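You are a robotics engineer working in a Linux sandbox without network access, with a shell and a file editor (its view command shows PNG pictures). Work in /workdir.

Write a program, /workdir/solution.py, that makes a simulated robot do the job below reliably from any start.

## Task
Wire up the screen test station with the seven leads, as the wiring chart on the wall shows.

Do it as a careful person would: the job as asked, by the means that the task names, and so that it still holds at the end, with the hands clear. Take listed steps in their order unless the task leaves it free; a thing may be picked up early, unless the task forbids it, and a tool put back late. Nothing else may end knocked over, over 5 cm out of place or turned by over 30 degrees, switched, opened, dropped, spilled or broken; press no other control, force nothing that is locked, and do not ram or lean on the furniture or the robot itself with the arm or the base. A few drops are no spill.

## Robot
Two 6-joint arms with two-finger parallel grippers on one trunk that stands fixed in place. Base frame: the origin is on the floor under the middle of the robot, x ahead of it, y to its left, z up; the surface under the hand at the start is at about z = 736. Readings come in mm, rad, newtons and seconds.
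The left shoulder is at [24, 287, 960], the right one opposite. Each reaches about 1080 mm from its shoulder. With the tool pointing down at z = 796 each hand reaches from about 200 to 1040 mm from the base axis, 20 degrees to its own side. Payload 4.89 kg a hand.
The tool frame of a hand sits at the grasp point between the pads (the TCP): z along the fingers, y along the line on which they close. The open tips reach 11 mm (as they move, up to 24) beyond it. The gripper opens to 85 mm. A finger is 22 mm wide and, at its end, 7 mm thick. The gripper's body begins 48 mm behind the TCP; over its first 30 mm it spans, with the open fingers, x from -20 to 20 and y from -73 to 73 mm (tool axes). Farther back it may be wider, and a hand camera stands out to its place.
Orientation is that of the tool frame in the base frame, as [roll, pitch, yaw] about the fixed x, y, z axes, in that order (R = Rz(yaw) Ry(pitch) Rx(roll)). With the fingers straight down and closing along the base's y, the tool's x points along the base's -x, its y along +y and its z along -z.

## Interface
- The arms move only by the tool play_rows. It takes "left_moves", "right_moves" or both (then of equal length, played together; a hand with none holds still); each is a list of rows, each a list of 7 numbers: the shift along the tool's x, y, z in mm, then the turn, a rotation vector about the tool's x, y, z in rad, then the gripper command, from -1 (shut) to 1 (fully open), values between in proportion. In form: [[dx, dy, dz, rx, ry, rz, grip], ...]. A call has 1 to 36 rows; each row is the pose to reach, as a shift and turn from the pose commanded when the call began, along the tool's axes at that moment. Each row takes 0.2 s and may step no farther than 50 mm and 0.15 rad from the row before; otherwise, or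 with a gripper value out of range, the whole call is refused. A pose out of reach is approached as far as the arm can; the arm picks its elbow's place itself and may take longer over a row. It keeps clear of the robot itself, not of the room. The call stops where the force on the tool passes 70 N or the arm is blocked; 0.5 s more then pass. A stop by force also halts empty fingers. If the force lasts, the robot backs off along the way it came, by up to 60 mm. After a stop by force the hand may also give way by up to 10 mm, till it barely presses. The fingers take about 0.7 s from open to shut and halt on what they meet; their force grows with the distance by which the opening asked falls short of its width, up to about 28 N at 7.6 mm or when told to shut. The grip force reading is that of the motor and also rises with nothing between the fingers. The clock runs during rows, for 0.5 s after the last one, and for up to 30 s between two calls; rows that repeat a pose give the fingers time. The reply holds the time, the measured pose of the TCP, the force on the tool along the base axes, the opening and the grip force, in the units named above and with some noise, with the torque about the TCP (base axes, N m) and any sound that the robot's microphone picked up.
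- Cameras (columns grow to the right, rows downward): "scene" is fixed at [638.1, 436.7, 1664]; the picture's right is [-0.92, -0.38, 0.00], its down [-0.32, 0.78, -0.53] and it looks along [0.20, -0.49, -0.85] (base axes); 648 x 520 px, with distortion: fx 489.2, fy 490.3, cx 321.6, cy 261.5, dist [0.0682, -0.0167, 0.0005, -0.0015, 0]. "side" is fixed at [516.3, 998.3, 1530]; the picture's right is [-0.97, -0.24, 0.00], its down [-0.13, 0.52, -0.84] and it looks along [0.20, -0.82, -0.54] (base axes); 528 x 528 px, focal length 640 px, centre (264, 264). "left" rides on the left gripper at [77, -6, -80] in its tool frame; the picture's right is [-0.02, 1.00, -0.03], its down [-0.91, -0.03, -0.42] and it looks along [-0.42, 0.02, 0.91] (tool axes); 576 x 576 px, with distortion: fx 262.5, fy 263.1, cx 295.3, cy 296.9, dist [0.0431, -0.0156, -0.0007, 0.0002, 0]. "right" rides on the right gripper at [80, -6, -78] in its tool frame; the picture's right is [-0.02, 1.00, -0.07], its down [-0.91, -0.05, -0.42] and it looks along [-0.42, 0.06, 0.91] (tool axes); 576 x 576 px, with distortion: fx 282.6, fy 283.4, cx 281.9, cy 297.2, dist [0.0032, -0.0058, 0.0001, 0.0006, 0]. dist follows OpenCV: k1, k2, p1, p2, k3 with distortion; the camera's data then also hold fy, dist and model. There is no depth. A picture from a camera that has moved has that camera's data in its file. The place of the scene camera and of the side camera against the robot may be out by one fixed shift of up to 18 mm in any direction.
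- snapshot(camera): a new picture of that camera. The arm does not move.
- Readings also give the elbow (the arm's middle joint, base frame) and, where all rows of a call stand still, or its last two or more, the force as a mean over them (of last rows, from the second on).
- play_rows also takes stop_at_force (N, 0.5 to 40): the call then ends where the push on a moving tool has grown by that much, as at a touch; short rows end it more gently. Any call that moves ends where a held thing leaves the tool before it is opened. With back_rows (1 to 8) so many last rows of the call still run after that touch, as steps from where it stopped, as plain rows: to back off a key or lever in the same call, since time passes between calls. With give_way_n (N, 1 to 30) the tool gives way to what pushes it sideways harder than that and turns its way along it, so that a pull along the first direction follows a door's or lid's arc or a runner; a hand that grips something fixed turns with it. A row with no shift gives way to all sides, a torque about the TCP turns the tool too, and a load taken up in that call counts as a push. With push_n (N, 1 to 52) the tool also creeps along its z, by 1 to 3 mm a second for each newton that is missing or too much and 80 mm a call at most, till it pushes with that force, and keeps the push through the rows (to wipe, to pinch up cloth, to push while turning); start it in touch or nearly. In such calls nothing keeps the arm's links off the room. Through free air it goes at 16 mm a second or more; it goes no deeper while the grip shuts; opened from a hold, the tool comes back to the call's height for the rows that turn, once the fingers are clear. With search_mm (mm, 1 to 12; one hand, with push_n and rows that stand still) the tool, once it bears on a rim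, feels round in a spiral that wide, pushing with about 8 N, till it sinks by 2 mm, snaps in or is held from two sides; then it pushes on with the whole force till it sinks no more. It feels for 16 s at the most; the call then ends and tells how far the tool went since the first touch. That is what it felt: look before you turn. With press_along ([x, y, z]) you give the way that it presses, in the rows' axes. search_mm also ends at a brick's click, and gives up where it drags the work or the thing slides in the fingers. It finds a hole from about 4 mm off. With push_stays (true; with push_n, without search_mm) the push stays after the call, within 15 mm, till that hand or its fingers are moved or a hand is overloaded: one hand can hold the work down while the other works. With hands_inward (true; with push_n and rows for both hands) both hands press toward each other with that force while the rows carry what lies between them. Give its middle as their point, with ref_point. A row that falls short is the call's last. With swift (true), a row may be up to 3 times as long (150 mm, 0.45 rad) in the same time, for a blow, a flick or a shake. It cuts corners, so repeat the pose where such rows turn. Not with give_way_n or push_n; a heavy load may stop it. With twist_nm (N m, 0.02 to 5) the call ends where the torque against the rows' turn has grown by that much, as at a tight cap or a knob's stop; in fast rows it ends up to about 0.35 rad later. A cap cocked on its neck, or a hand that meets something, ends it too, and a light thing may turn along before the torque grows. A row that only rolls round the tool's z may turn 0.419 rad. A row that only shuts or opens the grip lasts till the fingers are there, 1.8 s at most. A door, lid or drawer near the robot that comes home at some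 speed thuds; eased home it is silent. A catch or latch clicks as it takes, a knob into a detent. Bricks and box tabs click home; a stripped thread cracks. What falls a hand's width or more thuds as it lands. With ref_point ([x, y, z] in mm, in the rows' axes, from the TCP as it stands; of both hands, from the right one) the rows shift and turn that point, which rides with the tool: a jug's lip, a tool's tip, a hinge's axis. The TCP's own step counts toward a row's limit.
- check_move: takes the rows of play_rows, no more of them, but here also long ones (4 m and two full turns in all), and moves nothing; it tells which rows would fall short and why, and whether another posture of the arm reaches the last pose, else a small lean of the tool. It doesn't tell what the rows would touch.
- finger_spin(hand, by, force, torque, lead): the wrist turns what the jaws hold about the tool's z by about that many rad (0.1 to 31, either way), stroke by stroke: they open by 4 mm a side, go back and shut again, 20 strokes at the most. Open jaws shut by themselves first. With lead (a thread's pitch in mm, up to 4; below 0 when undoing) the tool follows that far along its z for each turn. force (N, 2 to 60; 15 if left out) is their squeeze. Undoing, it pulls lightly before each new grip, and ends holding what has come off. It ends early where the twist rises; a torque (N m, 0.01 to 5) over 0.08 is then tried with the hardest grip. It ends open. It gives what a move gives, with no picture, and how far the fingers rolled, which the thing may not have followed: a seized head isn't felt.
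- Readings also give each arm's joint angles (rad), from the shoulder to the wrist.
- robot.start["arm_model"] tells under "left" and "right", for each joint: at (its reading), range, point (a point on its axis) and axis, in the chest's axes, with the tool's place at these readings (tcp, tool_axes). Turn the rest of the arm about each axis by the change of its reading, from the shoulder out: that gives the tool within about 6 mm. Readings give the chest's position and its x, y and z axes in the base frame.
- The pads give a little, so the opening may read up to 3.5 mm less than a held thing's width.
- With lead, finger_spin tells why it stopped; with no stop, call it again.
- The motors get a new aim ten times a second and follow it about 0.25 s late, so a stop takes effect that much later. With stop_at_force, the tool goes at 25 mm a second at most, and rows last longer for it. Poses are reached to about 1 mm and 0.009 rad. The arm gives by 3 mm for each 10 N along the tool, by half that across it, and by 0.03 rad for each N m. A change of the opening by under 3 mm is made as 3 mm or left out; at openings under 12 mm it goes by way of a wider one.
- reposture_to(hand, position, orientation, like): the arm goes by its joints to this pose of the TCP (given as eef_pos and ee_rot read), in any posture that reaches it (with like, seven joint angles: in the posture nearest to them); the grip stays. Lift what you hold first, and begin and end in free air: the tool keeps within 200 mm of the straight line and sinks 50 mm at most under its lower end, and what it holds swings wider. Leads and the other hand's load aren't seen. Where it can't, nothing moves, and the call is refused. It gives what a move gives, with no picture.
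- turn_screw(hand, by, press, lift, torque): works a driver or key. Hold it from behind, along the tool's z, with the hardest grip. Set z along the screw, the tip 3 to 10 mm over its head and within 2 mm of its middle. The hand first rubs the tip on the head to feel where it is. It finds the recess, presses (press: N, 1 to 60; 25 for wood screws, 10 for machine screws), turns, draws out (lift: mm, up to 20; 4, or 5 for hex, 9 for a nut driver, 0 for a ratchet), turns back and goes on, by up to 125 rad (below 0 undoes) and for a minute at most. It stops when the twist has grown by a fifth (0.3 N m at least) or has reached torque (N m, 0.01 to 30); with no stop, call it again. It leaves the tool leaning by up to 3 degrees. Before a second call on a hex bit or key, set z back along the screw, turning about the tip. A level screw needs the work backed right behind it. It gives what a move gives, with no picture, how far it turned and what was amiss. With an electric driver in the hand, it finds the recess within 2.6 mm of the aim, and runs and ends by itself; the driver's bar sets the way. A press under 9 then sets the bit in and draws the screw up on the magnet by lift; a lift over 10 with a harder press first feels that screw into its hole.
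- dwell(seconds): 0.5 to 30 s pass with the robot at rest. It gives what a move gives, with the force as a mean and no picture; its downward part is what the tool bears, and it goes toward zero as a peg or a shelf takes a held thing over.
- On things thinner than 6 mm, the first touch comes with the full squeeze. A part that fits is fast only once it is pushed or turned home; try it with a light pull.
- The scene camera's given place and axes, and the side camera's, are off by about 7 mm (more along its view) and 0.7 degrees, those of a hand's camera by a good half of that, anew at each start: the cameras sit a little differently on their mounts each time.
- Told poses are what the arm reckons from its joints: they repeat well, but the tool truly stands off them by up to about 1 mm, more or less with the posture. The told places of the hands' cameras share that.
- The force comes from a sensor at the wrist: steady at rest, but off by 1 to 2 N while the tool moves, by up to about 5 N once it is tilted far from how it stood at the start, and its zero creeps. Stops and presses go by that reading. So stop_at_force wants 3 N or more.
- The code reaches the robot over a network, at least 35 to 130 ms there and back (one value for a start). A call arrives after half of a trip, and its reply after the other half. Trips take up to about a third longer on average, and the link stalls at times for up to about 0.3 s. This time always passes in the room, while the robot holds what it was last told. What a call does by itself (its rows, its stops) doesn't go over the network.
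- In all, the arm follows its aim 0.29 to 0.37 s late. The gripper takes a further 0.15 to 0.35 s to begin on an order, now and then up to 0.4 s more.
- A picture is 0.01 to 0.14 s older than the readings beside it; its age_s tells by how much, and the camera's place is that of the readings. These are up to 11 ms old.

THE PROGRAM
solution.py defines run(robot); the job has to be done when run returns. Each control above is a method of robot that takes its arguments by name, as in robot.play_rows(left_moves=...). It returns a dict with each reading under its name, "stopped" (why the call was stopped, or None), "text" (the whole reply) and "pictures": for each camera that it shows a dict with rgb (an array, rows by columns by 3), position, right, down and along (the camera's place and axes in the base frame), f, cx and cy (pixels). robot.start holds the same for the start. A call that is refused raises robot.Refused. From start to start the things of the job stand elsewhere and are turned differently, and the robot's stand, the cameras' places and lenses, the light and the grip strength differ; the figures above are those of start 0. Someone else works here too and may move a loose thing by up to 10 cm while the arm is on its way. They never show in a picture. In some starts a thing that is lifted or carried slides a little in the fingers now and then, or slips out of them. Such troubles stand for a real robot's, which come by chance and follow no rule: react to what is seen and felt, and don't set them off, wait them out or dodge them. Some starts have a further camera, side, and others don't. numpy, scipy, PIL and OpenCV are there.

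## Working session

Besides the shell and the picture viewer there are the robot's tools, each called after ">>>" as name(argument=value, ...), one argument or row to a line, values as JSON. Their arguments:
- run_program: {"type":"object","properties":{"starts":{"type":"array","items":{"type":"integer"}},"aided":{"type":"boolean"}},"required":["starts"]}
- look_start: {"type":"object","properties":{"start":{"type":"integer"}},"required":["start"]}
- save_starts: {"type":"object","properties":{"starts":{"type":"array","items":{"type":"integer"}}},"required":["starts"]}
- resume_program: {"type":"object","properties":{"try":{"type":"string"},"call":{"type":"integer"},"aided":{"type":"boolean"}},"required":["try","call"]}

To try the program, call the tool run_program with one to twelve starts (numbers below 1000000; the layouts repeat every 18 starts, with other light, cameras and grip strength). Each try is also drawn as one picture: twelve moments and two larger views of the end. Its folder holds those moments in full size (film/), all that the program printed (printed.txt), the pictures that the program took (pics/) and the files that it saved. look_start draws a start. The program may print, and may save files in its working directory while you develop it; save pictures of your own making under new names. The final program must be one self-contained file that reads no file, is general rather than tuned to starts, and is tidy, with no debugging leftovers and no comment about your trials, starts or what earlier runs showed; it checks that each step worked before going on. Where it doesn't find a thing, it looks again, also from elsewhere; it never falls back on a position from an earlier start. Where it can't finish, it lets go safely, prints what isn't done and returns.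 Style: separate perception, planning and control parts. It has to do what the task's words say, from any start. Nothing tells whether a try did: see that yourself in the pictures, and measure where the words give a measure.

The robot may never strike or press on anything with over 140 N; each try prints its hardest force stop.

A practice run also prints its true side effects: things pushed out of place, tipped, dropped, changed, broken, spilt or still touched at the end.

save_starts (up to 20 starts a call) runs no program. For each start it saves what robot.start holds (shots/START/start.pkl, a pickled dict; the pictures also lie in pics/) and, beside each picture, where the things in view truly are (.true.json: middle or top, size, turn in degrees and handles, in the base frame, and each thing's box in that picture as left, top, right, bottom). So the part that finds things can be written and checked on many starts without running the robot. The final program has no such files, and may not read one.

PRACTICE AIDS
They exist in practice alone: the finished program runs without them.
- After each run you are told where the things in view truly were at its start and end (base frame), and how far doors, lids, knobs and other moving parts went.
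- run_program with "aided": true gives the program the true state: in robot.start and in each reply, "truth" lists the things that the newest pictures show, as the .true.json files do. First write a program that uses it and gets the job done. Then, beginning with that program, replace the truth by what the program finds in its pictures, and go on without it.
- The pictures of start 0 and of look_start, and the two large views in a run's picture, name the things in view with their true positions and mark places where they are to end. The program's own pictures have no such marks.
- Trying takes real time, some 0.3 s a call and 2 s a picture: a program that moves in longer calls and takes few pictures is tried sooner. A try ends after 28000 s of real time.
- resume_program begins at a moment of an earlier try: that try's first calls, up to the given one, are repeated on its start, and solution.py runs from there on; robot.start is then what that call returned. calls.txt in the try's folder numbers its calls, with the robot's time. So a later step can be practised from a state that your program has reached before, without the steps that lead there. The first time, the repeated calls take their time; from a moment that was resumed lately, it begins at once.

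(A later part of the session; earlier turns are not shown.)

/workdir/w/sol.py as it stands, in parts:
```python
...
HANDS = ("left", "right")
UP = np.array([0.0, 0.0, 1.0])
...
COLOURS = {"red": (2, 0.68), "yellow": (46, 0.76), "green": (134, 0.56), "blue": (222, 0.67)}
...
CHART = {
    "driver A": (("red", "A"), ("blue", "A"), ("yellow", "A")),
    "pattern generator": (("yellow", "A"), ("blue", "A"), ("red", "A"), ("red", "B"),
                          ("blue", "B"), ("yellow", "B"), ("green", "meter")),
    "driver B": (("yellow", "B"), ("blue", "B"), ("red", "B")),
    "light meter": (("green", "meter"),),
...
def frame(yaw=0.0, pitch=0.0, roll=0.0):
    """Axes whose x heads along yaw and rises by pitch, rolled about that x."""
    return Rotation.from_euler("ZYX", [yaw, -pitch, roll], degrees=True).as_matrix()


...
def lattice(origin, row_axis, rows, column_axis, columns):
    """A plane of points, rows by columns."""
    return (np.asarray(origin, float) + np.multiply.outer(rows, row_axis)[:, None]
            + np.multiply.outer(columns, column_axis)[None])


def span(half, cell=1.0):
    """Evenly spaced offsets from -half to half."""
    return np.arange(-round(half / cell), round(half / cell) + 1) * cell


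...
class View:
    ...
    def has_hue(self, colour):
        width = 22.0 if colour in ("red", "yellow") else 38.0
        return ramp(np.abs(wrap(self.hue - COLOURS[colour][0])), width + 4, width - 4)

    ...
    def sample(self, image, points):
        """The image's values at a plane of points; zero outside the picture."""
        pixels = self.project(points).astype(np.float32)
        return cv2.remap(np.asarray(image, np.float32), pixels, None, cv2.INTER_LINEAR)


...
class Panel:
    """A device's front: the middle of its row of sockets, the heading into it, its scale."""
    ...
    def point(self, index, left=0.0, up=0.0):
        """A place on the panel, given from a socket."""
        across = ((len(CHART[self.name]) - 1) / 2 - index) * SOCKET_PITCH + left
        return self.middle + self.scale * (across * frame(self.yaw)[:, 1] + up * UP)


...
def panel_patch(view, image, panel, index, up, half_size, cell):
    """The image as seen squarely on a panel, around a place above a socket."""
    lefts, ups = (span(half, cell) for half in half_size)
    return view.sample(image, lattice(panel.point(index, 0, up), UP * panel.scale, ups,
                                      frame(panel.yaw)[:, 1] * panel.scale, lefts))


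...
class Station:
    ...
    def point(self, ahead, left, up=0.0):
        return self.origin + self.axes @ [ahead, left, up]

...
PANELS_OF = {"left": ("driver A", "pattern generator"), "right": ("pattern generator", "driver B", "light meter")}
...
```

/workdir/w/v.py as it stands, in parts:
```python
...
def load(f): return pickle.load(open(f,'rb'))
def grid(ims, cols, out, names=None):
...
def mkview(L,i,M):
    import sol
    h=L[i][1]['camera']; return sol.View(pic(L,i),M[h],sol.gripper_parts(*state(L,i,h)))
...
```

```bash
cd /workdir && cat src/60_job.py; ls runs/017_start21 runs/017_start21/pics
```

```text
# --------------------------------------------------------------------------------------
# The job
# --------------------------------------------------------------------------------------

PANELS_OF = {"left": ("driver A", "pattern generator"), "right": ("pattern generator", "driver B", "light meter")}
MOST_STEPS = 80
MOST_PRESSES = 3


class Job:
    def __init__(self, robot):
        readings = dict(robot.start)
        self.arms = {hand: Arm(robot, hand, readings) for hand in HANDS}
        self.station = None
        self.ends = None
        self.views = []
        self.proud = []

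    def stand_clear(self, arm):
        arm.opening = 20.0
        arm.move([450.0, side_of(arm.hand) * 290.0, 1040.0], tool_frame())

    def measure_panels(self, arm):
        """Find the panels on a hand's side and measure them with its camera; None if that fails."""
        side, views = side_of(arm.hand), []
        for x, lean in ((620, 25), (540, 30), (690, 25)):
            views += [arm.look_from(np.array([x, side * y, 990.0]), tool_frame(0, lean)) for y in (310, 170, 30)]
            panels = find_panels(views, PANELS_OF[arm.hand])
            if panels:
                outer = panels["driver A" if side > 0 else "light meter"].point(0)
                inner = panels["pattern generator"].point(3 + side)
                views += [arm.look_from(*pose) for pose in panel_poses(arm.hand, outer, inner)]
                arm.rise(950.0)
                sightings = calibrate(views, panels)
                print("sightings", sightings)  #D
                if min(sightings) >= 3 and sum(sightings) >= 40:
                    return panels
                arm.mount[:] = 0.0
        return None

    def find_station(self):
        panels = {}
        for hand, arm in self.arms.items():
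            panels[hand] = self.measure_panels(arm)
            self.stand_clear(arm)
        if all(panels.values()):
            self.station = Station(panels)

    def feel_table(self):
        points, room, _ = table_map(self.views, self.station)
        for hand, arm in self.arms.items():
            wish = self.station.point(-110, side_of(hand) * 150)
            score = 20 * np.minimum(room, 30) - np.linalg.norm(points - wish, axis=-1)
            height = feel_table(arm, np.append(points.reshape(-1, 3)[score.argmax(), :2], self.station.origin[2]))
            print("table", hand, height, self.station.origin[2])  #D
            if height is not None and abs(height - self.station.origin[2]) < 2.5:
                self.station.table[hand] = height
            self.stand_clear(arm)

    def survey(self):
        """Look over the table and the sockets, from other places too while something is amiss."""
        station = self.station
        doubts = {socket: np.inf for socket in station.sockets if socket.filled}
        for round_ in range(3):
            self.views = [arm.look_from(*pose) for arm in sorted(self.arms.values(), key=lambda arm: arm.position[2])
                          for pose in survey_poses(station, arm.hand, round_)]
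            doubts = {socket: seat_gap(self.views, station.seat(socket)) for socket in doubts}
            print("gaps", " ".join("%s%s%.1f" % (s.lead[0][0], s.device[0], g) for s, g in doubts.items()))  #D
            for socket, gap in doubts.items():
                if socket.home_gap is None:
                    socket.home_gap = np.clip(gap, -0.7, 0.8 + socket.presses)
            doubts = {socket: gap for socket, gap in doubts.items() if gap > socket.home_gap + 1.5}
            if doubts: print("! doubts", round_, [(str(s), round(g, 1)) for s, g in doubts.items()])  #D
            for socket in [socket for socket, gap in doubts.items() if round_ and gap > station.seat(socket).size[2]]:
                del doubts[socket]
                socket.filled = False
                self.ends.append(End(socket.lead, station.seat(socket)))
            self.proud = list(doubts)
            plugs = [plug for plug in find_loose_plugs(self.views, station, list(COLOURS))
                     if plug.quality > 0.62 - 0.06 * round_]
            if self.ends is None:
                self.ends = name_ends(plugs, self.views, station)
            track_ends(self.ends, plugs)
            print("FILLED", "".join(str(int(s.filled)) for s in station.sockets))  #D
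            print("survey", len(plugs), " ".join("%s%s(%d,%d,%d|%d)" % (e.lead[0][0], e.lead[1][0], *station.local(e.plug.centre)[:2], e.plug.angles[0], 100 * e.plug.quality * e.seen) for e in self.ends), "extra", [(p.colour, station.local(p.centre)[:2], round(p.quality, 2)) for p in plugs if all(e.plug is not p for e in self.ends)])  #D
            if all(end.seen for end in self.ends) and (round_ or not doubts):
                return

    def study(self, arm, end):
        """Look closely at a loose end; returns the views, its plug (or None) and the best grasp (or None)."""
        station = self.station
        views = [arm.look_from(*pose) for pose in close_poses(station, arm.hand, end.plug)]
        plug = measure_plug(end.plug, views, station)
        if plug is None:
            print("! no plug", end.lead)  #D
            return views, None, None
        others = [other.plug for other in self.ends
                  if other.seen and other is not end and np.linalg.norm((other.plug.centre - plug.centre)[:2]) > 8]
        grasp = plan_grasp(plug, views, station, arm.hand, end.failed_holds, others)
        print("plug" if grasp else "! no grasp", station.local(plug.centre), plug.angles, round(plug.quality, 2), *(("hold", grasp.hold.along, grasp.firm, round(grasp.cost, 1), grasp.entry) if grasp else ()))  #D
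        return views, plug, grasp

    def follow_drift(self, arm, plug, grasp):
        """Keep the open fingers over a thing that the parted cords drag along; returns plug and grasp as they are then."""
        for _ in range(3):
            hold = grasp.hold
            drift = find_drift(hold.marks, hold.heading, 0 if hold.on_cord else 16, plug.colour, arm.look())
            moved = grasp.carried(*drift)
            print("drift", grasp.axes.T @ (moved.position - grasp.position), round(np.degrees(np.arcsin(drift[1][1, 0]))))  #D
            if (np.abs((moved.hold.marks - hold.marks) @ grasp.axes[:, :2] / [5, 1.8]).max() < 1
                    or hand_hits(self.station.obstacles(), moved.position, moved.axes, moved.opening)):
                break
            plug, grasp = plug.carried(*drift), moved
            arm.move(grasp.position + grasp.entry[2] * grasp.axes[:, 2], grasp.axes, stride=5, stop_at_force=5)
        return plug, grasp

    def take(self, arm, end, views, plug, grasp):
        """Pick up a loose end; returns its plug in the tool's frame (or None) and whether it sits firmly."""
        end.overlaid = is_overlaid(plug, views) or grasp.entry is not None or not grasp.firm
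        hover(arm, grasp)
        view = arm.look()
        if coverage(plug, [view]) < min(coverage(plug, views) - 0.3, 0.55):
            print("! moved", end.lead, coverage(plug, [view]))  #D
            return None, False
        plug = settle_plug(plug, views + [view], self.station.table[arm.hand])
        clear = grasp.entry is None or part_cords(arm, grasp)
        if clear and grasp.entry is not None:
            plug, grasp = self.follow_drift(arm, plug, grasp)
        if not (clear and close_on(arm, grasp)):
            print("! missed", end.lead, grasp.hold.along, arm.width)  #D
            end.failed_holds.append(grasp.hold.along)
            return None, False
        held = plug.seen_from(arm.position, arm.axes)
        firm = grasp.firm and abs(arm.width - plug.size[0]) < 1.5
        print("held", held.centre, "width %.1f/%.1f" % (arm.width, plug.size[0]), firm)  #D
        if grasp.cost > 11 or firm != grasp.firm: print("! rough", end.lead, grasp.hold.along, round(grasp.cost, 1), arm.width)  #D
        if firm:
            pitch = np.degrees(np.arcsin(-held.axes[2, 0]))
            held = replace(held, centre=held.centre * [1, 0, 1], axes=tool_frame() @ frame(0, pitch))
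        return held, firm

    def lift(self, arm, held, end):
        """Draw a held plug out from under what may lie over it, and raise it; returns whether that went well."""
        station, plug = self.station, held.carried(arm.position, arm.axes)
        out = np.minimum(-35.0 * frame(plug.angles[0])[:, 0], [0, 35, 0]) * (end.overlaid and plug.axes[0, 0] > -0.4)
        end.overlaid = False
        if any(np.linalg.norm((seated.centre - plug.along(10))[:2]) < 45 for seated in station.seated()):
            out -= max(station.local(plug.tip + out)[0] + 50, 0) * station.axes[:, 0]
        ahead, _, height = station.local(plug.centre + out)
        up = out + arm.axes[:, 2] * (CARRY_HEIGHT - height) / arm.axes[2, 2]
        back = up - max(ahead + 60, 0) * station.axes[:, 0]
        return carry(arm, [(arm.position + shift, arm.axes) for shift in (3 * UP, out + 4 * UP, up, back)])

    def plug_in(self, arm, held, end, socket):
        """Bring a firmly held plug from the table into its socket; returns whether it is in."""
        seat = self.station.seat(socket, arm.hand)
        first = plug_in_hand(held, arm.look(), arm.position, arm.axes)
        held = replace(held, centre=held.along(beyond((first.centre - held.centre) @ held.axes[:, 0], 1.0)))
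        position, axes = tool_pose(held, seat)
        before = -(held.size[2] + 5) * seat.axes[:, 0]
        over = (CARRY_HEIGHT - SOCKET_HEIGHT) * UP - 55 * seat.axes[:, 0]
        way = [(position + shift, axes) for shift in (over, (over + before) / 2 * [1, 1, 0], before)]
        if held.centre[0] > 1.5: print("! too far forward", held.centre)  #D
        if held.centre[0] > 1.5 or not (self.lift(arm, held, end) and carry(arm, way)):
            return False
        view = arm.look()
        now = plug_in_hand(held, view, arm.position, arm.axes)
        print("inhand", first.tip - held.tip, round(first.quality, 2), now.tip - held.tip, round(now.quality, 2), arm.width)  #D
        slide = (now.centre - first.centre) @ held.axes[:, 0]
        if abs(slide) > 3.2: print("! slid", str(socket), now.tip - first.tip)  #D
        held = replace(held, centre=held.along(beyond(slide, 3.0)))
        if abs(slide) > 8 or cord_on_tip(held.carried(arm.position, arm.axes), view):
            return False
        arm.move(position + before, axes)
        if push_in(arm, held, seat):
            return True
        carry(arm, [(arm.position + before, arm.axes)])
        return False

    def put_down(self, arm, held, end, socket):
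        """Lay a held plug where it can be taken well."""
        station = self.station
        others = [other.plug for other in self.ends if other.lead == end.lead and other is not end]
        others += [station.seat(twin) for twin in station.sockets_of(end.lead) if twin.filled]
        end.bad_places.append(end.plug.centre)
        position, axes = plan_put_down(station, self.views, arm.hand, held, held.carried(arm.position, arm.axes),
                                       end, others[0].centre, socket)
        end.bad_places.append(held.carried(position, axes).centre)
        if carry(arm, [(np.append(position[:2], arm.position[2]), axes)]):
            end.failed_holds.clear()
        if arm.holding:
            arm.shift((position[2] - arm.position[2]) * UP, stride=5, stop_at_force=4)

    def attempt(self, end, socket):
        """Plug one end in, or else lay it where the next attempt has it easier.
        An end that proves hard to take is left for a moment, since its mate may be easier."""
        station, obstacles = self.station, self.station.obstacles()
        arm = self.arms[best_hand(station, end.plug, socket)]
        print("STEP", end.lead, station.local(end.plug.centre), "->", socket.device, arm.hand)  #D
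        views, plug, grasp = self.study(arm, end)
        known, end.hardship = end.hardship, grasp.cost if grasp else 30.0
        if end.hardship > known + 4 and sum(other.seen and other.lead == end.lead for other in self.ends) > 1:
            print("deferred")  #D
            return
        end.tries, clicks = end.tries + 1, arm.clicks
        if grasp is None:
            return
        held, firm = self.take(arm, end, views, plug, grasp)
        if (firm and arm.hand in station.hands(socket) and stretch(arm.hand, station.seat(socket)) < 10
                and self.plug_in(arm, held, end, socket)):
            socket.filled, socket.home_gap, socket.presses = True, None, 0
            self.ends.remove(end)
        elif held:
            if arm.holding:
                self.lift(arm, held, end)
            if arm.holding:
                self.put_down(arm, held, end, socket)
            end.plug, end.hardship = held.carried(arm.position, arm.axes), 0.0
        let_go(arm, obstacles, station.origin[2] + TRAVEL_HEIGHT)
        socket.clicked = arm.clicks > clicks

    def press(self, socket):
        """Push a plug home that is only part of the way in."""
        station = self.station
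        arm = self.arms[best_hand(station, station.seat(socket), socket)]
        print("! STEP press", str(socket), arm.hand)  #D
        seat, clicks = station.seat(socket, arm.hand), arm.clicks
        socket.home_gap, socket.presses = None, socket.presses + 1
        plug = measure_stuck_plug(seat, [arm.look_from(*pose) for pose in close_poses(station, arm.hand, seat)])
        print("! stuck", seat.axes.T @ (plug.along(13.5) - seat.along(13.5)), plug.angles - seat.angles, round(plug.quality, 2))  #D
        grasp = grasp_behind(plug)
        hover(arm, grasp)
        if close_on(arm, grasp):
            press_home(arm, plug, seat)
        let_go(arm, station.obstacles(but=socket), station.origin[2] + TRAVEL_HEIGHT)
        socket.clicked |= arm.clicks > clicks

    def step(self):
        """Do the next thing that is due; returns False if nothing is."""
        stuck = [socket for socket in self.unfinished() if socket.filled and socket.presses < MOST_PRESSES]
        if stuck:
            self.press(stuck[0])
        elif any(end.seen for end in self.ends):
            self.attempt(*next_step(self.station, self.ends))
        else:
            return False
        return True

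    def unfinished(self):
        return [socket for socket in self.station.sockets
                if not (socket.filled and socket.clicked) or socket in self.proud]

    def work(self):
        for arm in self.arms.values():
            self.stand_clear(arm)
        self.find_station()
        if self.station is None:
            return
        print("EXACT", ({h: a.mount.tolist() for h, a in self.arms.items()}, {h: {n: (p.middle.tolist(), float(p.yaw), float(p.scale)) for n, p in P.items()} for h, P in self.station.panels.items()}))  #D
        self.survey()
        self.feel_table()
        for _ in range(MOST_STEPS):
            if not self.step():
                print("! steps", _)  #D
                return
            self.survey()

    def withdraw(self):
        """Lay down whatever is held, and take the hands away."""
        for arm in self.arms.values():
            if self.station is not None:
                if arm.holding:
                    arm.shift((self.station.origin[2] + 28 - arm.position[2]) * UP, stride=5, stop_at_force=4)
                let_go(arm, self.station.obstacles(), self.station.origin[2] + TRAVEL_HEIGHT)
            self.stand_clear(arm)

    def report(self):
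        if self.station is None:
            print("Not done: the station's sockets were not found, so no lead is plugged in.")
        elif self.unfinished():
            print("Not done:", "; ".join(map(str, self.unfinished())))
        else:
            print("All seven leads are plugged in as the chart shows.")


def run(robot):
    job = Job(robot)
    try:
        job.work()
    except robot.Refused as refusal:
        print("Stopped, because the robot refused a call:", refusal)
        job.withdraw()
    job.report()
runs/017_start21:
calls.txt
debug.txt
film
film.png
log.pkl
pics
printed.txt
solution.py

runs/017_start21/pics:
000_left.json
000_left.png
000_right.json
000_right.png
000_scene.json
000_scene.png
000_side.json
000_side.png
001_left.json
001_left.png
002_right.json
002_right.png
007_left.json
007_left.png
009_left.json
009_left.png
011_left.json
011_left.png
014_left.json
014_left.png
016_left.json
016_left.png
018_left.json
018_left.png
021_left.json
021_left.png
023_left.json
023_left.png
025_left.json
025_left.png
028_left.json
028_left.png
030_left.json
030_left.png
033_left.json
033_left.png
035_left.json
035_left.png
040_right.json
040_right.png
042_right.json
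042_right.png
045_right.json
045_right.png
047_right.json
047_right.png
050_right.json
050_right.png
052_right.json
052_right.png
055_right.json
055_right.png
057_right.json
057_right.png
059_right.json
059_right.png
```

```bash
cd /workdir && python3 -c "
from PIL import Image
fs=['040_right','042_right','047_right','055_right','057_right','000_scene']
ims=[Image.open('runs/017_start21/pics/%s.png'%f).convert('RGB').resize((576,576)) for f in fs]
o=Image.new('RGB',(576*3,576*2))
for i,m in enumerate(ims): o.paste(m,(576*(i%3),576*(i//3)))
o.save('w/o.png')
"; cat runs/017_start21/printed.txt | head -40
```

```text
[51] Not done: the station's sockets were not found, so no lead is plugged in.
real 80 cpu 9
```

View /workdir/w/o.png

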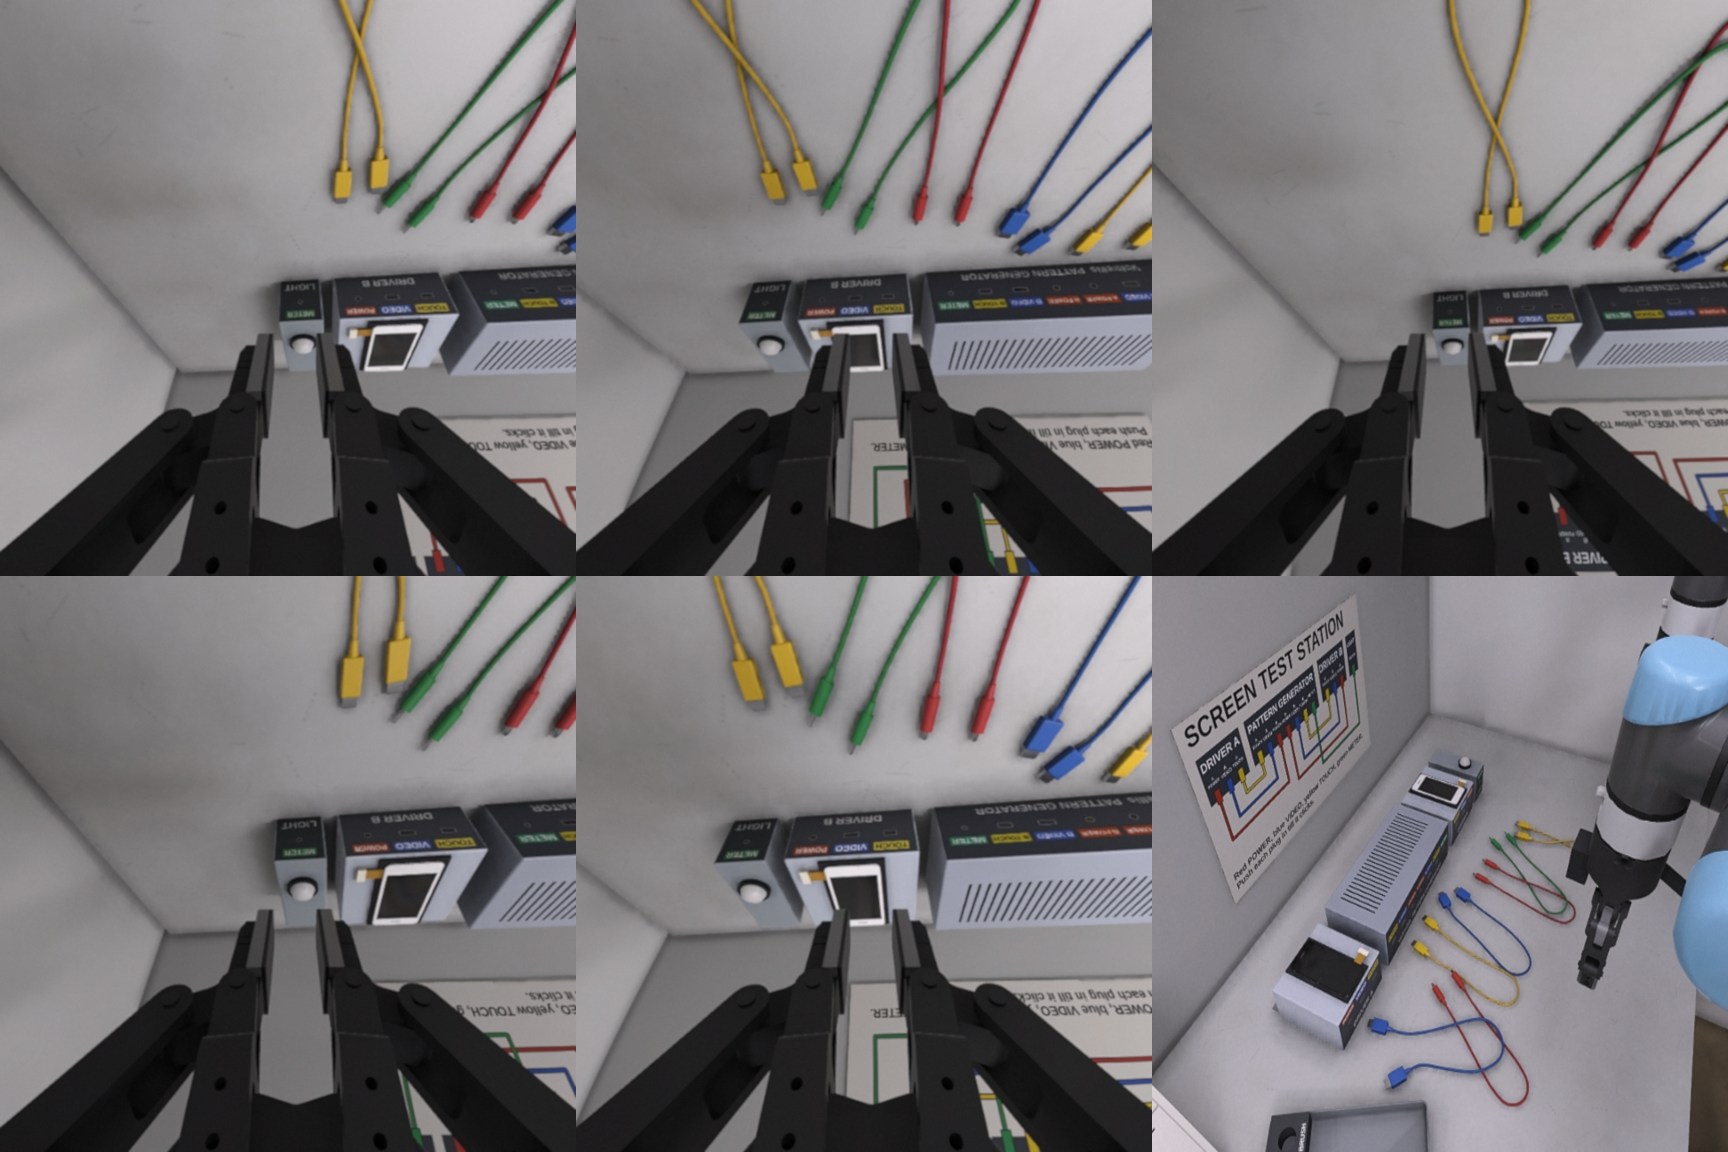

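```bash
cd /workdir/w && cat v.py | head -60; cat r.py | head -70; cat build.py
```

```text
import pickle, numpy as np, cv2, json, sys
from PIL import Image
def load(f): return pickle.load(open(f,'rb'))
def grid(ims, cols, out, names=None):
    h=max(i.shape[0] for i in ims); w=max(i.shape[1] for i in ims)
    rows=(len(ims)+cols-1)//cols
    G=np.zeros((rows*h,cols*w,3),np.uint8)
    for k,i in enumerate(ims):
        if i.ndim==2: i=np.dstack([i]*3)
        i=np.ascontiguousarray(np.clip(i,0,255).astype(np.uint8))
        if names: cv2.putText(i,str(names[k]),(3,14),0,0.45,(255,0,255),1)
        G[k//cols*h:k//cols*h+i.shape[0],k%cols*w:k%cols*w+i.shape[1]]=i
    Image.fromarray(G).save(out)
def proj(c,P):
    P=np.asarray(P,float); d=P-np.asarray(c['position'])
    z=d@np.asarray(c['along']); x=d@np.asarray(c['right'])/z; y=d@np.asarray(c['down'])/z
    k1,k2,p1,p2,k3=c.get('dist',np.zeros(5)); r=x*x+y*y; s=1+k1*r+k2*r*r+k3*r**3
    xd=x*s+2*p1*x*y+p2*(r+2*x*x); yd=y*s+p1*(r+2*y*y)+2*p2*x*y
    return np.stack([c['f']*xd+c['cx']-.5,c.get('fy',c['f'])*yd+c['cy']-.5],-1)
def ortho(c,o,u,v,nu,nv):
    U,V=np.meshgrid(np.arange(nu),np.arange(nv))
    q=proj(c,np.asarray(o)+U[...,None]*np.asarray(u)+V[...,None]*np.asarray(v)).astype(np.float32)
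    return cv2.remap(c['rgb'],q[...,0],q[...,1],cv2.INTER_CUBIC)
def ray(c,uv):
    K=np.array([[c['f'],0,c['cx']-.5],[0,c.get('fy',c['f']),c['cy']-.5],[0,0,1]])
    q=cv2.undistortPoints(np.asarray(uv,float).reshape(-1,1,2),K,np.asarray(c.get('dist',np.zeros(5)),float)).reshape(-1,2)
    d=q[:,:1]*c['right']+q[:,1:]*c['down']+c['along']
    return (d/np.linalg.norm(d,axis=1,keepdims=True)).squeeze()
def tri(obs):
    A=np.zeros((3,3));b=np.zeros(3)
    for c,uv in obs:
        d=ray(c,uv);M=np.eye(3)-np.outer(d,d);A+=M;b+=M@c['position']
    P=np.linalg.solve(A,b)
    return P,[(proj(c,P)-uv).round(1) for c,uv in obs]
def loadlog(d,pics=True):
    out=[]
    with open(d+'/log.pkl','rb') as f:
        while True:
            try: n,kw,r=pickle.load(f)
            except (EOFError,pickle.UnpicklingError): break
            if pics:
                for p in r.get('pictures',{}).values(): p['rgb']=cv2.imdecode(p['rgb'],1)
            out.append((n,kw,r))
    return out
def pic(L,i):
    p=dict(list(L[i][2]['pictures'].values())[0])
    if p['rgb'].ndim!=3: p['rgb']=cv2.imdecode(p['rgb'],1)
    return p
np.set_printoptions(precision=1, suppress=True, linewidth=200, legacy='1.25')
def state(L,i,h):
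    from scipy.spatial.transform import Rotation
    while h+'_eef_pos' not in L[i][2]: i-=1
    r=L[i][2]; return np.array(r[h+'_eef_pos']),Rotation.from_euler('xyz',r[h+'_ee_rot']).as_matrix(),r[h+'_grip_width']
def mkview(L,i,M):
    import sol
    h=L[i][1]['camera']; return sol.View(pic(L,i),M[h],sol.gripper_parts(*state(L,i,h)))
def crop(view,img,centre,half=60,k=3,plugs=()):
    c=view.project(centre); A=np.array([[-k,0,k*(half+c[0])],[0,-k,k*(half+c[1])]])
    if img.ndim==2: img=np.dstack([img]*3)
    o=np.clip(cv2.warpAffine(img.astype(np.float32),A,(int(2*half*k),)*2,flags=cv2.INTER_CUBIC),0,255).astype(np.uint8)
import sys,re; sys.path.insert(0,'/workdir/w')
from v import *
import sol
from sol import *
array=np.array
class Run:
    def __init__(s,d):
        if not d.startswith('runs'): a,b=d.split('/'); d=f'/workdir/runs/{int(a):03d}_start{b}'
        s.d=d; s.L=loadlog(d,False); s.lines=[(int(m[1]),m[2]) for l in open(d+'/debug.txt') if (m:=re.match(r'\[(\d+) \d+s\] (.*)',l))]
        ex=[t for n,t in s.lines if t.startswith('EXACT')]
        if ex:
            M,P=eval(ex[0][6:]); s.M={h:array(m) for h,m in M.items()}; P={h:{n:Panel(n,array(m),y,k) for n,(m,y,k) in p.items()} for h,p in P.items()}
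        else:
            s.M={};P={}
            for h,t in zip(HANDS,[t for n,t in s.lines if t.startswith('calib')]):
                m=re.search(r'\[([^\]]*)\] ([\d.]+) (\[.*)',t); s.M[h]=array(m[1].split(),float)
                P[h]={n:Panel(n,c,y,float(m[2])) for n,(c,y) in zip(PANELS_OF[h],eval(m[3]))}
        s.st=Station(P)
        for n,t in s.lines:
            if t.startswith('table') and 'None' not in t: s.st.table[t.split()[1]]=float(t.split()[2])
        s.snaps=[i for i,(n,kw,r) in enumerate(s.L) if n=='snapshot']
    def view(s,i): return mkview(s.L,i,s.M)
    def before(s,i,n): return [k for k in s.snaps if k<=i][-n:]
    def at(s,i):
        f=[t for n,t in s.lines if n<=i and t.startswith('FILLED')]
        if f:
            for k,c in zip(s.st.sockets,f[-1].split()[1]): k.filled=c=='1'
        return s.st
    def find(s,pre): return [(n,t) for n,t in s.lines if t.startswith(pre)]
    def mosaic(s,i,cell=2.,n=6,v=(470,-530),u=(50,-520)):
        st=s.st; P=lattice(st.origin+12*UP,st.axes[:,0],np.arange(u[0],u[1],-cell),st.axes[:,1],np.arange(v[0],v[1],-cell))
        best=np.full(P.shape[:2],1e9); out=np.zeros(P.shape)
        for k in s.before(i,n):
            w=s.view(k); c=np.linalg.norm((P-w.position-[70,0,0])[...,:2],axis=-1)+1000*(w.sample(w.clear,P)<.99)+(w.position[2]-st.origin[2])*2
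            m=c<best; out[m]=w.sample(cv2.GaussianBlur(w.rgb,(0,0),cell*.3),P)[m]; best[m]=c[m]
        return out*190
if __name__=='__main__':
    R=Run(sys.argv[2])
    if sys.argv[1]=='m':
        S=[n for n,t in R.lines if t.startswith(('STEP','! STEP'))]+[R.find('survey')[-1][0]]
        if len(sys.argv)>3: S=[n for n in S if int(sys.argv[3])<=n<=int(sys.argv[4])]
        cols=5 if len(S)>20 else 4 if len(S)>9 else 3 if len(S)>4 else 2
        if len(sys.argv)>5:
            v={'l':(420,-80),'r':(60,-440)}[sys.argv[5]]; cols=6 if len(S)>15 else 5 if len(S)>8 else 4
            grid([R.mosaic(n,cols*.3,v=v,u=(30,-370)) for n in S],cols,'/workdir/w/o.png',S)
        else: grid([R.mosaic(n,cols*.53) for n in S],cols,'/workdir/w/o.png',S)
    if sys.argv[1]=='p':
        S=[k for k in R.snaps if int(sys.argv[3])<=k<=int(sys.argv[4])]
        grid([pic(R.L,k)['rgb'][::-1,::-1] for k in S],min(3,len(S)),'/workdir/w/o.png',S)
    if sys.argv[1]=='i':
        S=[R.before(int(a),1)[0] for a in sys.argv[3:]]
        grid([pic(R.L,k)['rgb'][::-1,::-1] for k in S],min(3,len(S)),'/workdir/w/o.png',S)
import glob,sys,re
src=''.join(open(f).read() for f in sorted(glob.glob('/workdir/src/*.py')))
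mode=sys.argv[1] if len(sys.argv)>1 else 'lib'
if mode=='final':
    src=''.join(l for l in src.splitlines(True) if not l.rstrip().endswith('#D'))
    open('/workdir/solution.py','w').write(src)
else:
    open('/workdir/w/sol.py','w').write(src)
    if mode=='dev':
        open('/workdir/solution.py','w').write(src+''.join(open(f).read() for f in sys.argv[2:])+open('/workdir/w/rec.py').read())
```

```bash
cd /workdir/w && cat rec.py && cat > t20.py <<'E'
import glob,os
from v import *
import sol
from sol import *
import re
array=np.array
ims=[];names=[]
seen=set()
for d in sorted(glob.glob('/workdir/runs/*'),reverse=True):
    s=d.split('start')[1]
    if s in seen or not os.path.exists(d+'/log.pkl') or not os.path.exists(d+'/debug.txt'): continue
    t=open(d+'/debug.txt').read()
    if 'light meter' not in t or 'driver B' not in t[:3000]: continue
    seen.add(s)
    L=[]
    with open(d+'/log.pkl','rb') as f:
        for k in range(70):
            try: L.append(pickle.load(f))
            except EOFError: break
    pickle.dump(L,open(f'/workdir/w/first_{s}.pkl','wb'))
    m=re.search(r"driver B ([\d.]+) (Panel.*)",t); P=eval(m[2])
    lm=re.search(r"light meter ([\d.]+)",t)[1]
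    sn=[i for i,(n,kw,r) in enumerate(L) if n=='snapshot' and kw['camera']=='right' and i>5][:3]
    M={'right':np.zeros(6)}
    w=mkview(L,sn[0],M)
    pts=lattice(P.point(2,-30,14),UP,span(24,.5)[::-1],frame(P.yaw)[:,1],span(90,.5)[::-1])
    g=w.sample(w.has_hue('green')*w.chroma,pts)
    print(s,lm,m[1],'green chroma',np.sort(g.ravel())[[-100,-500,-1000]].round(3).tolist(),re.findall(r'sightings (.*)',t))
    ims.append(w.sample(w.rgb,pts)*255);names.append(s)
grid(ims,4,'o.png',names)
E
python3 t20.py
```

```text
class _Rec:
    def __init__(s, robot):
        s._r = robot; s.start = robot.start; s.Refused = robot.Refused; s.n = 0
        s.f = open('log.pkl', 'wb'); s._save('start', {}, robot.start); s.t = 0.
    def _save(s, name, kw, r):
        import pickle
        r = dict(r); r['pictures'] = {c: dict(p, rgb=cv2.imencode('.png', np.asarray(p['rgb']), [cv2.IMWRITE_PNG_COMPRESSION, 1])[1]) for c, p in r.get('pictures', {}).items() if name != 'start'}
        pickle.dump((name, kw, r), s.f); s.f.flush()
    def __getattr__(s, name):
        def call(**kw):
            r = getattr(s._r, name)(**kw); s.n += 1; s._save(name, kw, r); s.t = r.get('time', s.t); return r
        return call
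_run = run
def run(robot):
    import builtins, time
    t0 = time.time()
    rec = _Rec(robot); out = open('debug.txt', 'w')
    def pr(*a):
        builtins.print(f'[{rec.n} {rec.t:.0f}s]', *a, file=out, flush=True)
        if str(a[0]).startswith(('! steps', 'Not done', 'All ', 'Stopped')): builtins.print(f'[{rec.n}]', *a)
    globals()['print'] = pr
    np.set_printoptions(precision=1, suppress=True, linewidth=200, legacy='1.25')
    _run(rec)
    builtins.print('real', round(time.time() - t0), 'cpu', round(time.process_time()))
30 0.74 0.73 green chroma [0.2770000100135803, 0.23199999332427979, 0.20100000500679016] ['[28, 51]', '[39, 31, 4]']
29 0.28 0.77 green chroma [0.20499999821186066, 0.17599999904632568, 0.14800000190734863] ['[27, 51]', '[44, 33, 6]']
28 0.7 0.78 green chroma [0.2809999883174896, 0.24300000071525574, 0.2160000056028366] ['[28, 53]', '[41, 34, 5]']
27 0.22 0.41 green chroma [0.18000000715255737, 0.15000000596046448, 0.125] ['[27, 52]', '[41, 32, 4]']
26 0.57 0.93 green chroma [0.22200000286102295, 0.19499999284744263, 0.16899999976158142] ['[26, 57]', '[42, 32, 5]']
25 0.6 0.88 green chroma [0.24699999392032623, 0.20900000631809235, 0.17800000309944153] ['[30, 53]', '[43, 32, 5]']
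24 0.27 0.9 green chroma [0.1850000023841858, 0.16200000047683716, 0.14000000059604645] ['[28, 51]', '[42, 31, 4]']
23 0.65 0.75 green chroma [0.2809999883174896, 0.24400000274181366, 0.2070000022649765] ['[29, 55]', '[46, 32, 4]']
22 0.15 0.8 green chroma [0.1679999977350235, 0.1420000046491623, 0.12600000202655792] ['[30, 49]', '[43, 31, 4]']
21 0.0 0.96 green chroma [0.1379999965429306, 0.11999999731779099, 0.10199999809265137] ['[28, 52]']
17 0.13 0.74 green chroma [0.1770000010728836, 0.1509999930858612, 0.12800000607967377] ['[27, 55]', '[45, 32, 6]']
16 0.34 0.69 green chroma [0.19900000095367432, 0.17100000381469727, 0.1469999998807907] ['[28, 55]', '[44, 31, 5]']Traceback (most recent call last):
  File "/workdir/w/t20.py", line 21, in <module>
    m=re.search(r"driver B ([\d.]+) (Panel.*)",t); P=eval(m[2])
                                                          ~^^^
TypeError: 'NoneType' object is not subscriptable
```

View /workdir/w/o.png

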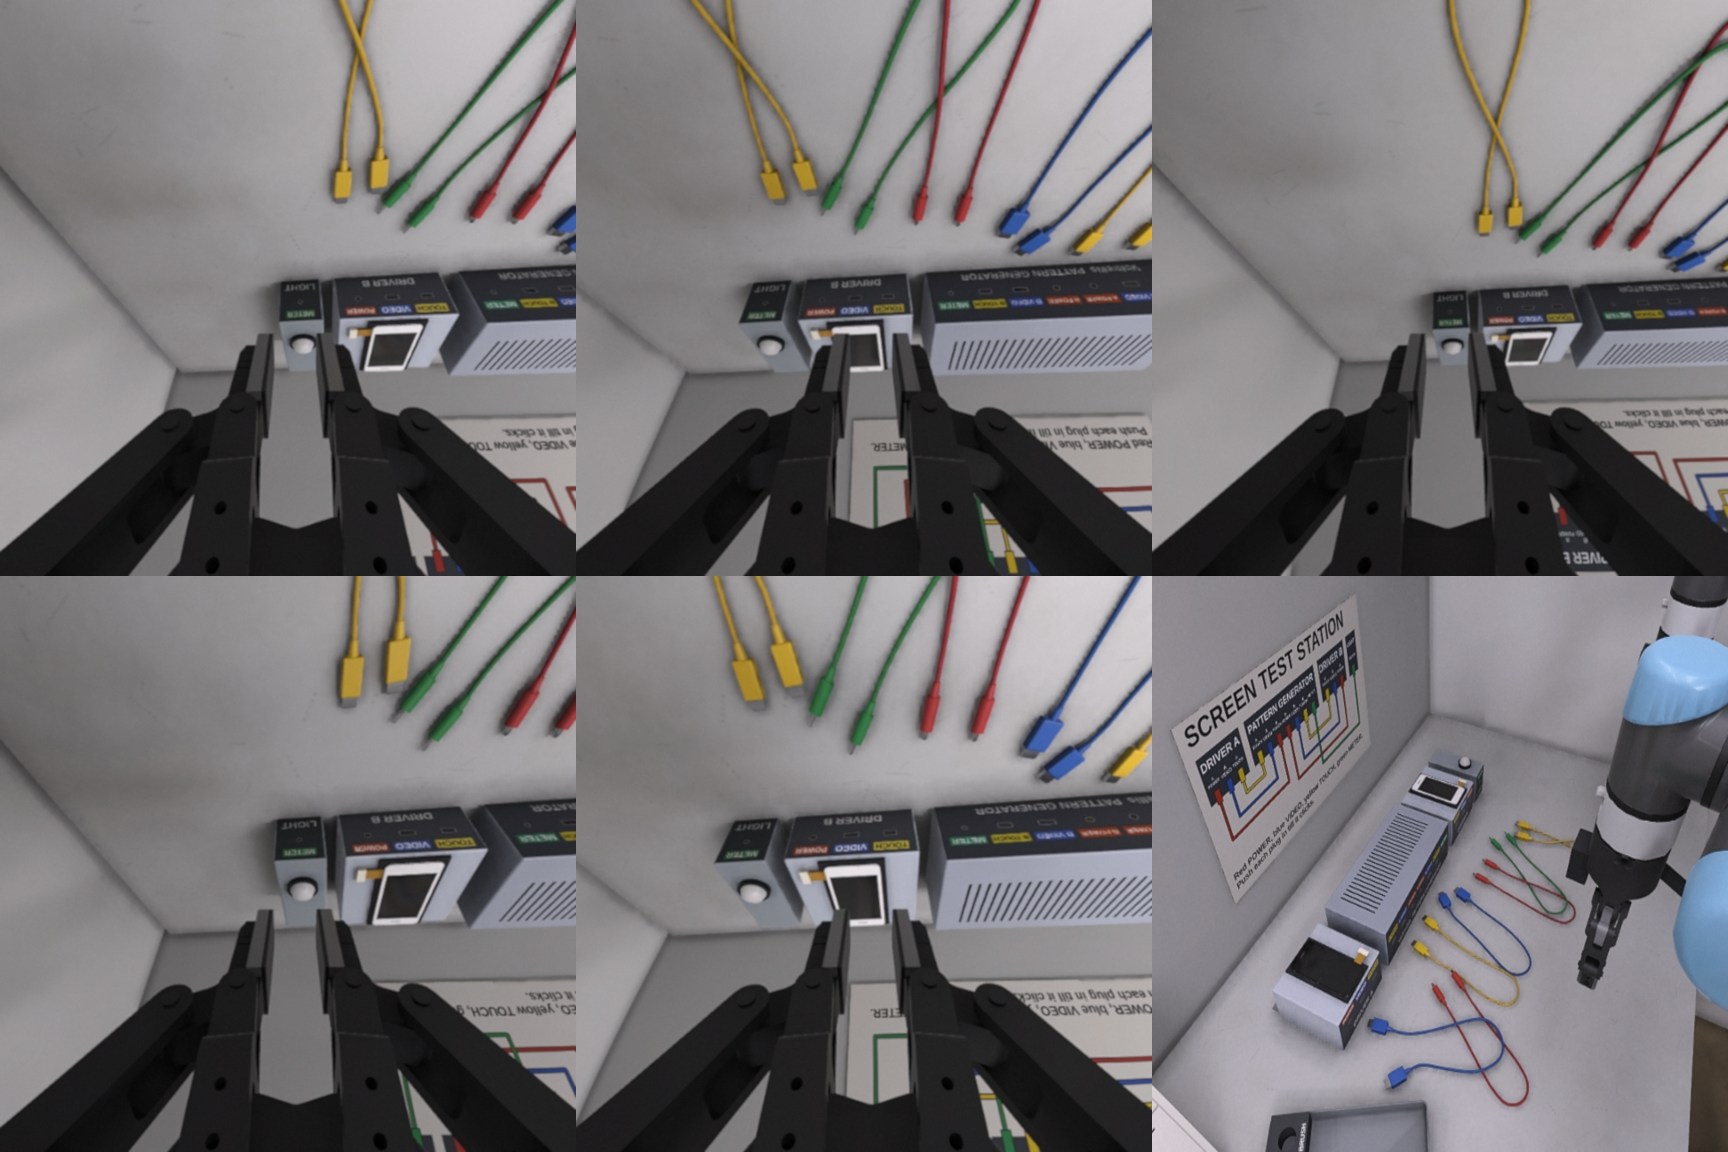

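```bash
cd /workdir/w && rm -f first_*.pkl && cat > t20.py <<'E'
import glob,os,re
from v import *
seen=set()
for d in sorted(glob.glob('/workdir/runs/*'),reverse=True):
    s=d.split('start')[1]
    if s in seen or not os.path.exists(d+'/log.pkl') or not os.path.exists(d+'/debug.txt'): continue
    t=open(d+'/debug.txt').read()
    if not re.search(r"driver B ([\d.]+) (Panel.*)",t): continue
    seen.add(s)
    L=[]
    with open(d+'/log.pkl','rb') as f:
        for k in range(64):
            try: L.append(pickle.load(f))
            except EOFError: break
    pickle.dump((d,L),open(f'/workdir/w/first_{s}.pkl','wb'))
    print(d,re.findall(r'\[(\d+) \d+s\] calib',t),re.findall(r'sightings (.*)',t))
E
python3 t20.py
cat > t21.py <<'E'
import glob,re
from v import *
import sol
from sol import *
array=np.array
ims=[];names=[]
for f in sorted(glob.glob('first_*.pkl'),key=lambda f:int(f[6:-4])):
    d,L=load(f); t=open(d+'/debug.txt').read()
    cal=re.findall(r'\] (calib .*)',t)
    if len(cal)<2: continue
    M={};P={}
    for h,tt in zip(HANDS,cal):
        m=re.search(r'\[([^\]]*)\] ([\d.]+) (\[.*)',tt); M[h]=array(m[1].split(),float)
        P[h]={n:Panel(n,c,y,float(m[2])) for n,(c,y) in zip(PANELS_OF[h],eval(m[3]))}
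    out=[]
    for h in HANDS:
        sn=[i for i,(n,kw,r) in enumerate(L) if n=='snapshot' and kw['camera']==h and i>5][:3]
        vs=[mkview(L,i,M) for i in sn]
        vals={c:[] for c in COLOURS}; pan=[];pv=[];top=[]
        for p in P[h].values():
            for i,(c,_) in enumerate(CHART[p.name]):
                w=min(vs,key=lambda w:np.linalg.norm(w.position-p.point(i)))
                vals[c].append(np.median(panel_patch(w,w.chroma*w.has_hue(c),p,i,18,(15,3.5),.5)))
                pan.append(np.median(panel_patch(w,w.chroma,p,i,6,(15,3),.5))); pv.append(np.median(panel_patch(w,w.value,p,i,6,(15,3),.5)))
                top.append(np.median(panel_patch(w,w.chroma,p,i,36,(15,3),.5)))
        out.append(' '.join('%s%2d-%2d'%(c[0],100*min(x),100*max(x)) for c,x in vals.items())+' pan %2d-%2d v%2d-%2d top%2d'%(100*min(pan),100*max(pan),100*min(pv),100*max(pv),100*max(top)))
    print(f[6:-4].rjust(2),' | '.join(out))
E
python3 t21.py
```

```text
/workdir/runs/017_start30 ['31', '59'] ['[28, 51]', '[39, 31, 4]']
/workdir/runs/017_start29 ['31', '59'] ['[27, 51]', '[44, 33, 6]']
/workdir/runs/017_start28 ['31', '59'] ['[28, 53]', '[41, 34, 5]']
/workdir/runs/017_start27 ['31', '59'] ['[27, 52]', '[41, 32, 4]']
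/workdir/runs/017_start26 ['31', '59'] ['[26, 57]', '[42, 32, 5]']
/workdir/runs/017_start25 ['31', '59'] ['[30, 53]', '[43, 32, 5]']
/workdir/runs/017_start24 ['31', '59'] ['[28, 51]', '[42, 31, 4]']
/workdir/runs/017_start23 ['31', '59'] ['[29, 55]', '[46, 32, 4]']
/workdir/runs/017_start22 ['31', '59'] ['[30, 49]', '[43, 31, 4]']
/workdir/runs/017_start21 ['31'] ['[28, 52]']
/workdir/runs/017_start17 ['31', '59'] ['[27, 55]', '[45, 32, 6]']
/workdir/runs/017_start16 ['31', '59'] ['[28, 55]', '[44, 31, 5]']
/workdir/runs/015_start15 ['31', '59'] ['[29, 54]', '[38, 33, 5]']
/workdir/runs/015_start14 ['31', '59'] ['[27, 49]', '[44, 31, 5]']
/workdir/runs/015_start11 ['31', '59'] ['[24, 51]', '[37, 31, 5]']
/workdir/runs/010_start9 ['31', '59'] ['[27, 55]', '[42, 32, 5]']
/workdir/runs/010_start8 ['31', '59'] ['[29, 58]', '[38, 32, 6]']
/workdir/runs/010_start7 ['31', '59'] ['[27, 50]', '[45, 33, 6]']
/workdir/runs/010_start6 ['31', '59'] ['[27, 52]', '[44, 32, 6]']
/workdir/runs/010_start4 ['31', '59'] ['[26, 48]', '[39, 29, 5]']
/workdir/runs/010_start2 ['31', '59'] ['[27, 52]', '[40, 33, 5]']
/workdir/runs/010_start13 ['31', '59'] ['[29, 46]', '[42, 28, 4]']
/workdir/runs/010_start12 ['31', '59'] ['[26, 58]', '[42, 32, 7]']
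/workdir/runs/010_start10 ['31', '59'] ['[27, 49]', '[38, 31, 5]']
/workdir/runs/010_start1 ['31', '59'] ['[32, 49]', '[45, 30, 4]']
/workdir/runs/010_start0 ['31', '59'] ['[27, 50]', '[46, 31, 4]']
/workdir/runs/009_start5 ['31', '59'] ['[9, 10, 11, 13, 12, 9, 8, 7, 3, 2]', '[2, 3, 3, 7, 8, 8, 9, 12, 10, 9, 5]']
/workdir/runs/009_start3 ['31', '59'] ['[8, 10, 10, 13, 12, 10, 8, 7, 4, 3]', '[2, 2, 4, 7, 8, 10, 12, 13, 11, 9, 5]']
 0 r32-37 y48-57 g19-19 b30-38 pan  3- 6 v28-32 top15 | r29-32 y49-55 g18-20 b28-32 pan  2- 4 v24-30 top12
 1 r45-51 y65-71 g22-22 b37-41 pan  4- 5 v29-37 top13 | r44-61 y71-73 g23-28 b41-55 pan  3- 6 v26-35 top14
 2 r45-50 y71-78 g24-24 b39-42 pan  2- 4 v27-34 top12 | r42-51 y77-81 g23-25 b41-48 pan  3- 4 v29-35 top14
 3 r31-56 y58-81 g29-29 b32-49 pan  3- 4 v30-33 top10 | r29-55 y51-81 g20-24 b24-47 pan  3- 5 v26-34 top10
 4 r35-49 y59-67 g26-26 b37-47 pan  3- 5 v28-35 top10 | r33-48 y56-69 g20-23 b31-41 pan  2- 4 v26-36 top14
 5 r40-52 y65-68 g25-25 b31-43 pan  2- 4 v30-33 top 9 | r38-50 y61-72 g18-26 b35-45 pan  2- 3 v26-36 top11
 6 r33-38 y50-70 g17-17 b30-36 pan  2- 4 v29-36 top13 | r26-44 y51-69 g20-30 b32-40 pan  3- 4 v30-35 top14
 7 r28-34 y50-55 g20-20 b26-33 pan  3- 4 v25-32 top10 | r34-44 y61-69 g16-23 b25-41 pan  3- 5 v25-29 top 9
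 8 r29-32 y44-51 g17-17 b24-27 pan  2- 3 v25-28 top 9 | r27-32 y50-57 g13-17 b24-31 pan  2- 3 v21-28 top11
 9 r 4-12 y55-70 g26-26 b29-41 pan  3- 4 v30-35 top10 | r 9-17 y43-65 g13-25 b19-37 pan  2- 4 v26-32 top 8
10 r26-42 y39-60 g25-25 b24-43 pan  3- 4 v26-36 top10 | r22-46 y48-71 g16-26 b21-43 pan  2- 5 v25-38 top 9
11 r 0-33 y47-51 g17-17 b29-32 pan  1- 3 v20-28 top13 | r 2-39 y49-57 g15-19 b24-34 pan  2- 3 v22-28 top12
12 r29-33 y48-68 g16-16 b28-30 pan  1- 4 v23-29 top12 | r27-37 y53-63 g19-20 b25-32 pan  1- 2 v20-25 top11
13 r19-39 y41-54 g19-19 b24-33 pan  2- 3 v25-27 top 7 | r 6-35 y41-55 g16-17 b13-31 pan  1- 3 v24-29 top 7
14 r31-35 y51-58 g24-24 b32-37 pan  3- 4 v28-32 top16 | r27-39 y43-59 g18-19 b23-33 pan  2- 3 v26-31 top 9
15 r36-43 y56-76 g19-19 b31-40 pan  2- 4 v27-33 top16 | r40-48 y62-82 g18-22 b34-37 pan  2- 3 v25-32 top12
16 r 6-29 y44-53 g16-16 b25-27 pan  2- 3 v25-28 top10 | r20-31 y46-49 g15-16 b25-26 pan  2- 3 v21-28 top10
17 r 9-33 y45-48 g16-16 b21-29 pan  1- 2 v23-27 top 8 | r22-36 y46-51 g13-16 b21-31 pan  1- 2 v22-29 top10
22 r25-30 y40-61 g12-12 b23-32 pan  2- 5 v23-29 top10 | r24-30 y35-53 g13-14 b23-28 pan  2- 4 v21-28 top 9
23 r32-37 y49-73 g17-17 b28-32 pan  2- 3 v25-31 top 9 | r26-39 y47-61 g17-22 b31-33 pan  2- 3 v26-30 top11
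24 r25-41 y46-56 g20-20 b22-33 pan  2- 4 v25-31 top10 | r26-43 y42-59 g15-23 b23-37 pan  2- 4 v24-29 top 9
25 r24-47 y50-69 g23-23 b24-38 pan  2- 3 v26-30 top 9 | r25-48 y50-74 g18-22 b17-42 pan  2- 4 v27-29 top 9
26 r41-46 y63-66 g23-23 b35-37 pan  2- 4 v27-34 top14 | r40-48 y49-66 g18-24 b34-41 pan  1- 2 v26-30 top11
27 r 0-37 y51-54 g18-18 b28-34 pan  2- 4 v25-34 top14 | r 9-37 y42-50 g14-16 b22-32 pan  1- 2 v21-28 top 8
28 r37-46 y56-63 g19-19 b32-37 pan  2- 4 v25-31 top15 | r40-52 y66-74 g21-23 b36-45 pan  3- 4 v27-35 top16
29 r27-33 y44-45 g18-18 b24-34 pan  1- 3 v22-28 top10 | r28-35 y40-47 g16-19 b28-35 pan  2- 3 v21-28 top12
30 r28-29 y47-54 g17-17 b23-33 pan  2- 3 v27-33 top 9 | r10-24 y44-54 g20-22 b20-33 pan  2- 3 v24-34 top13
```

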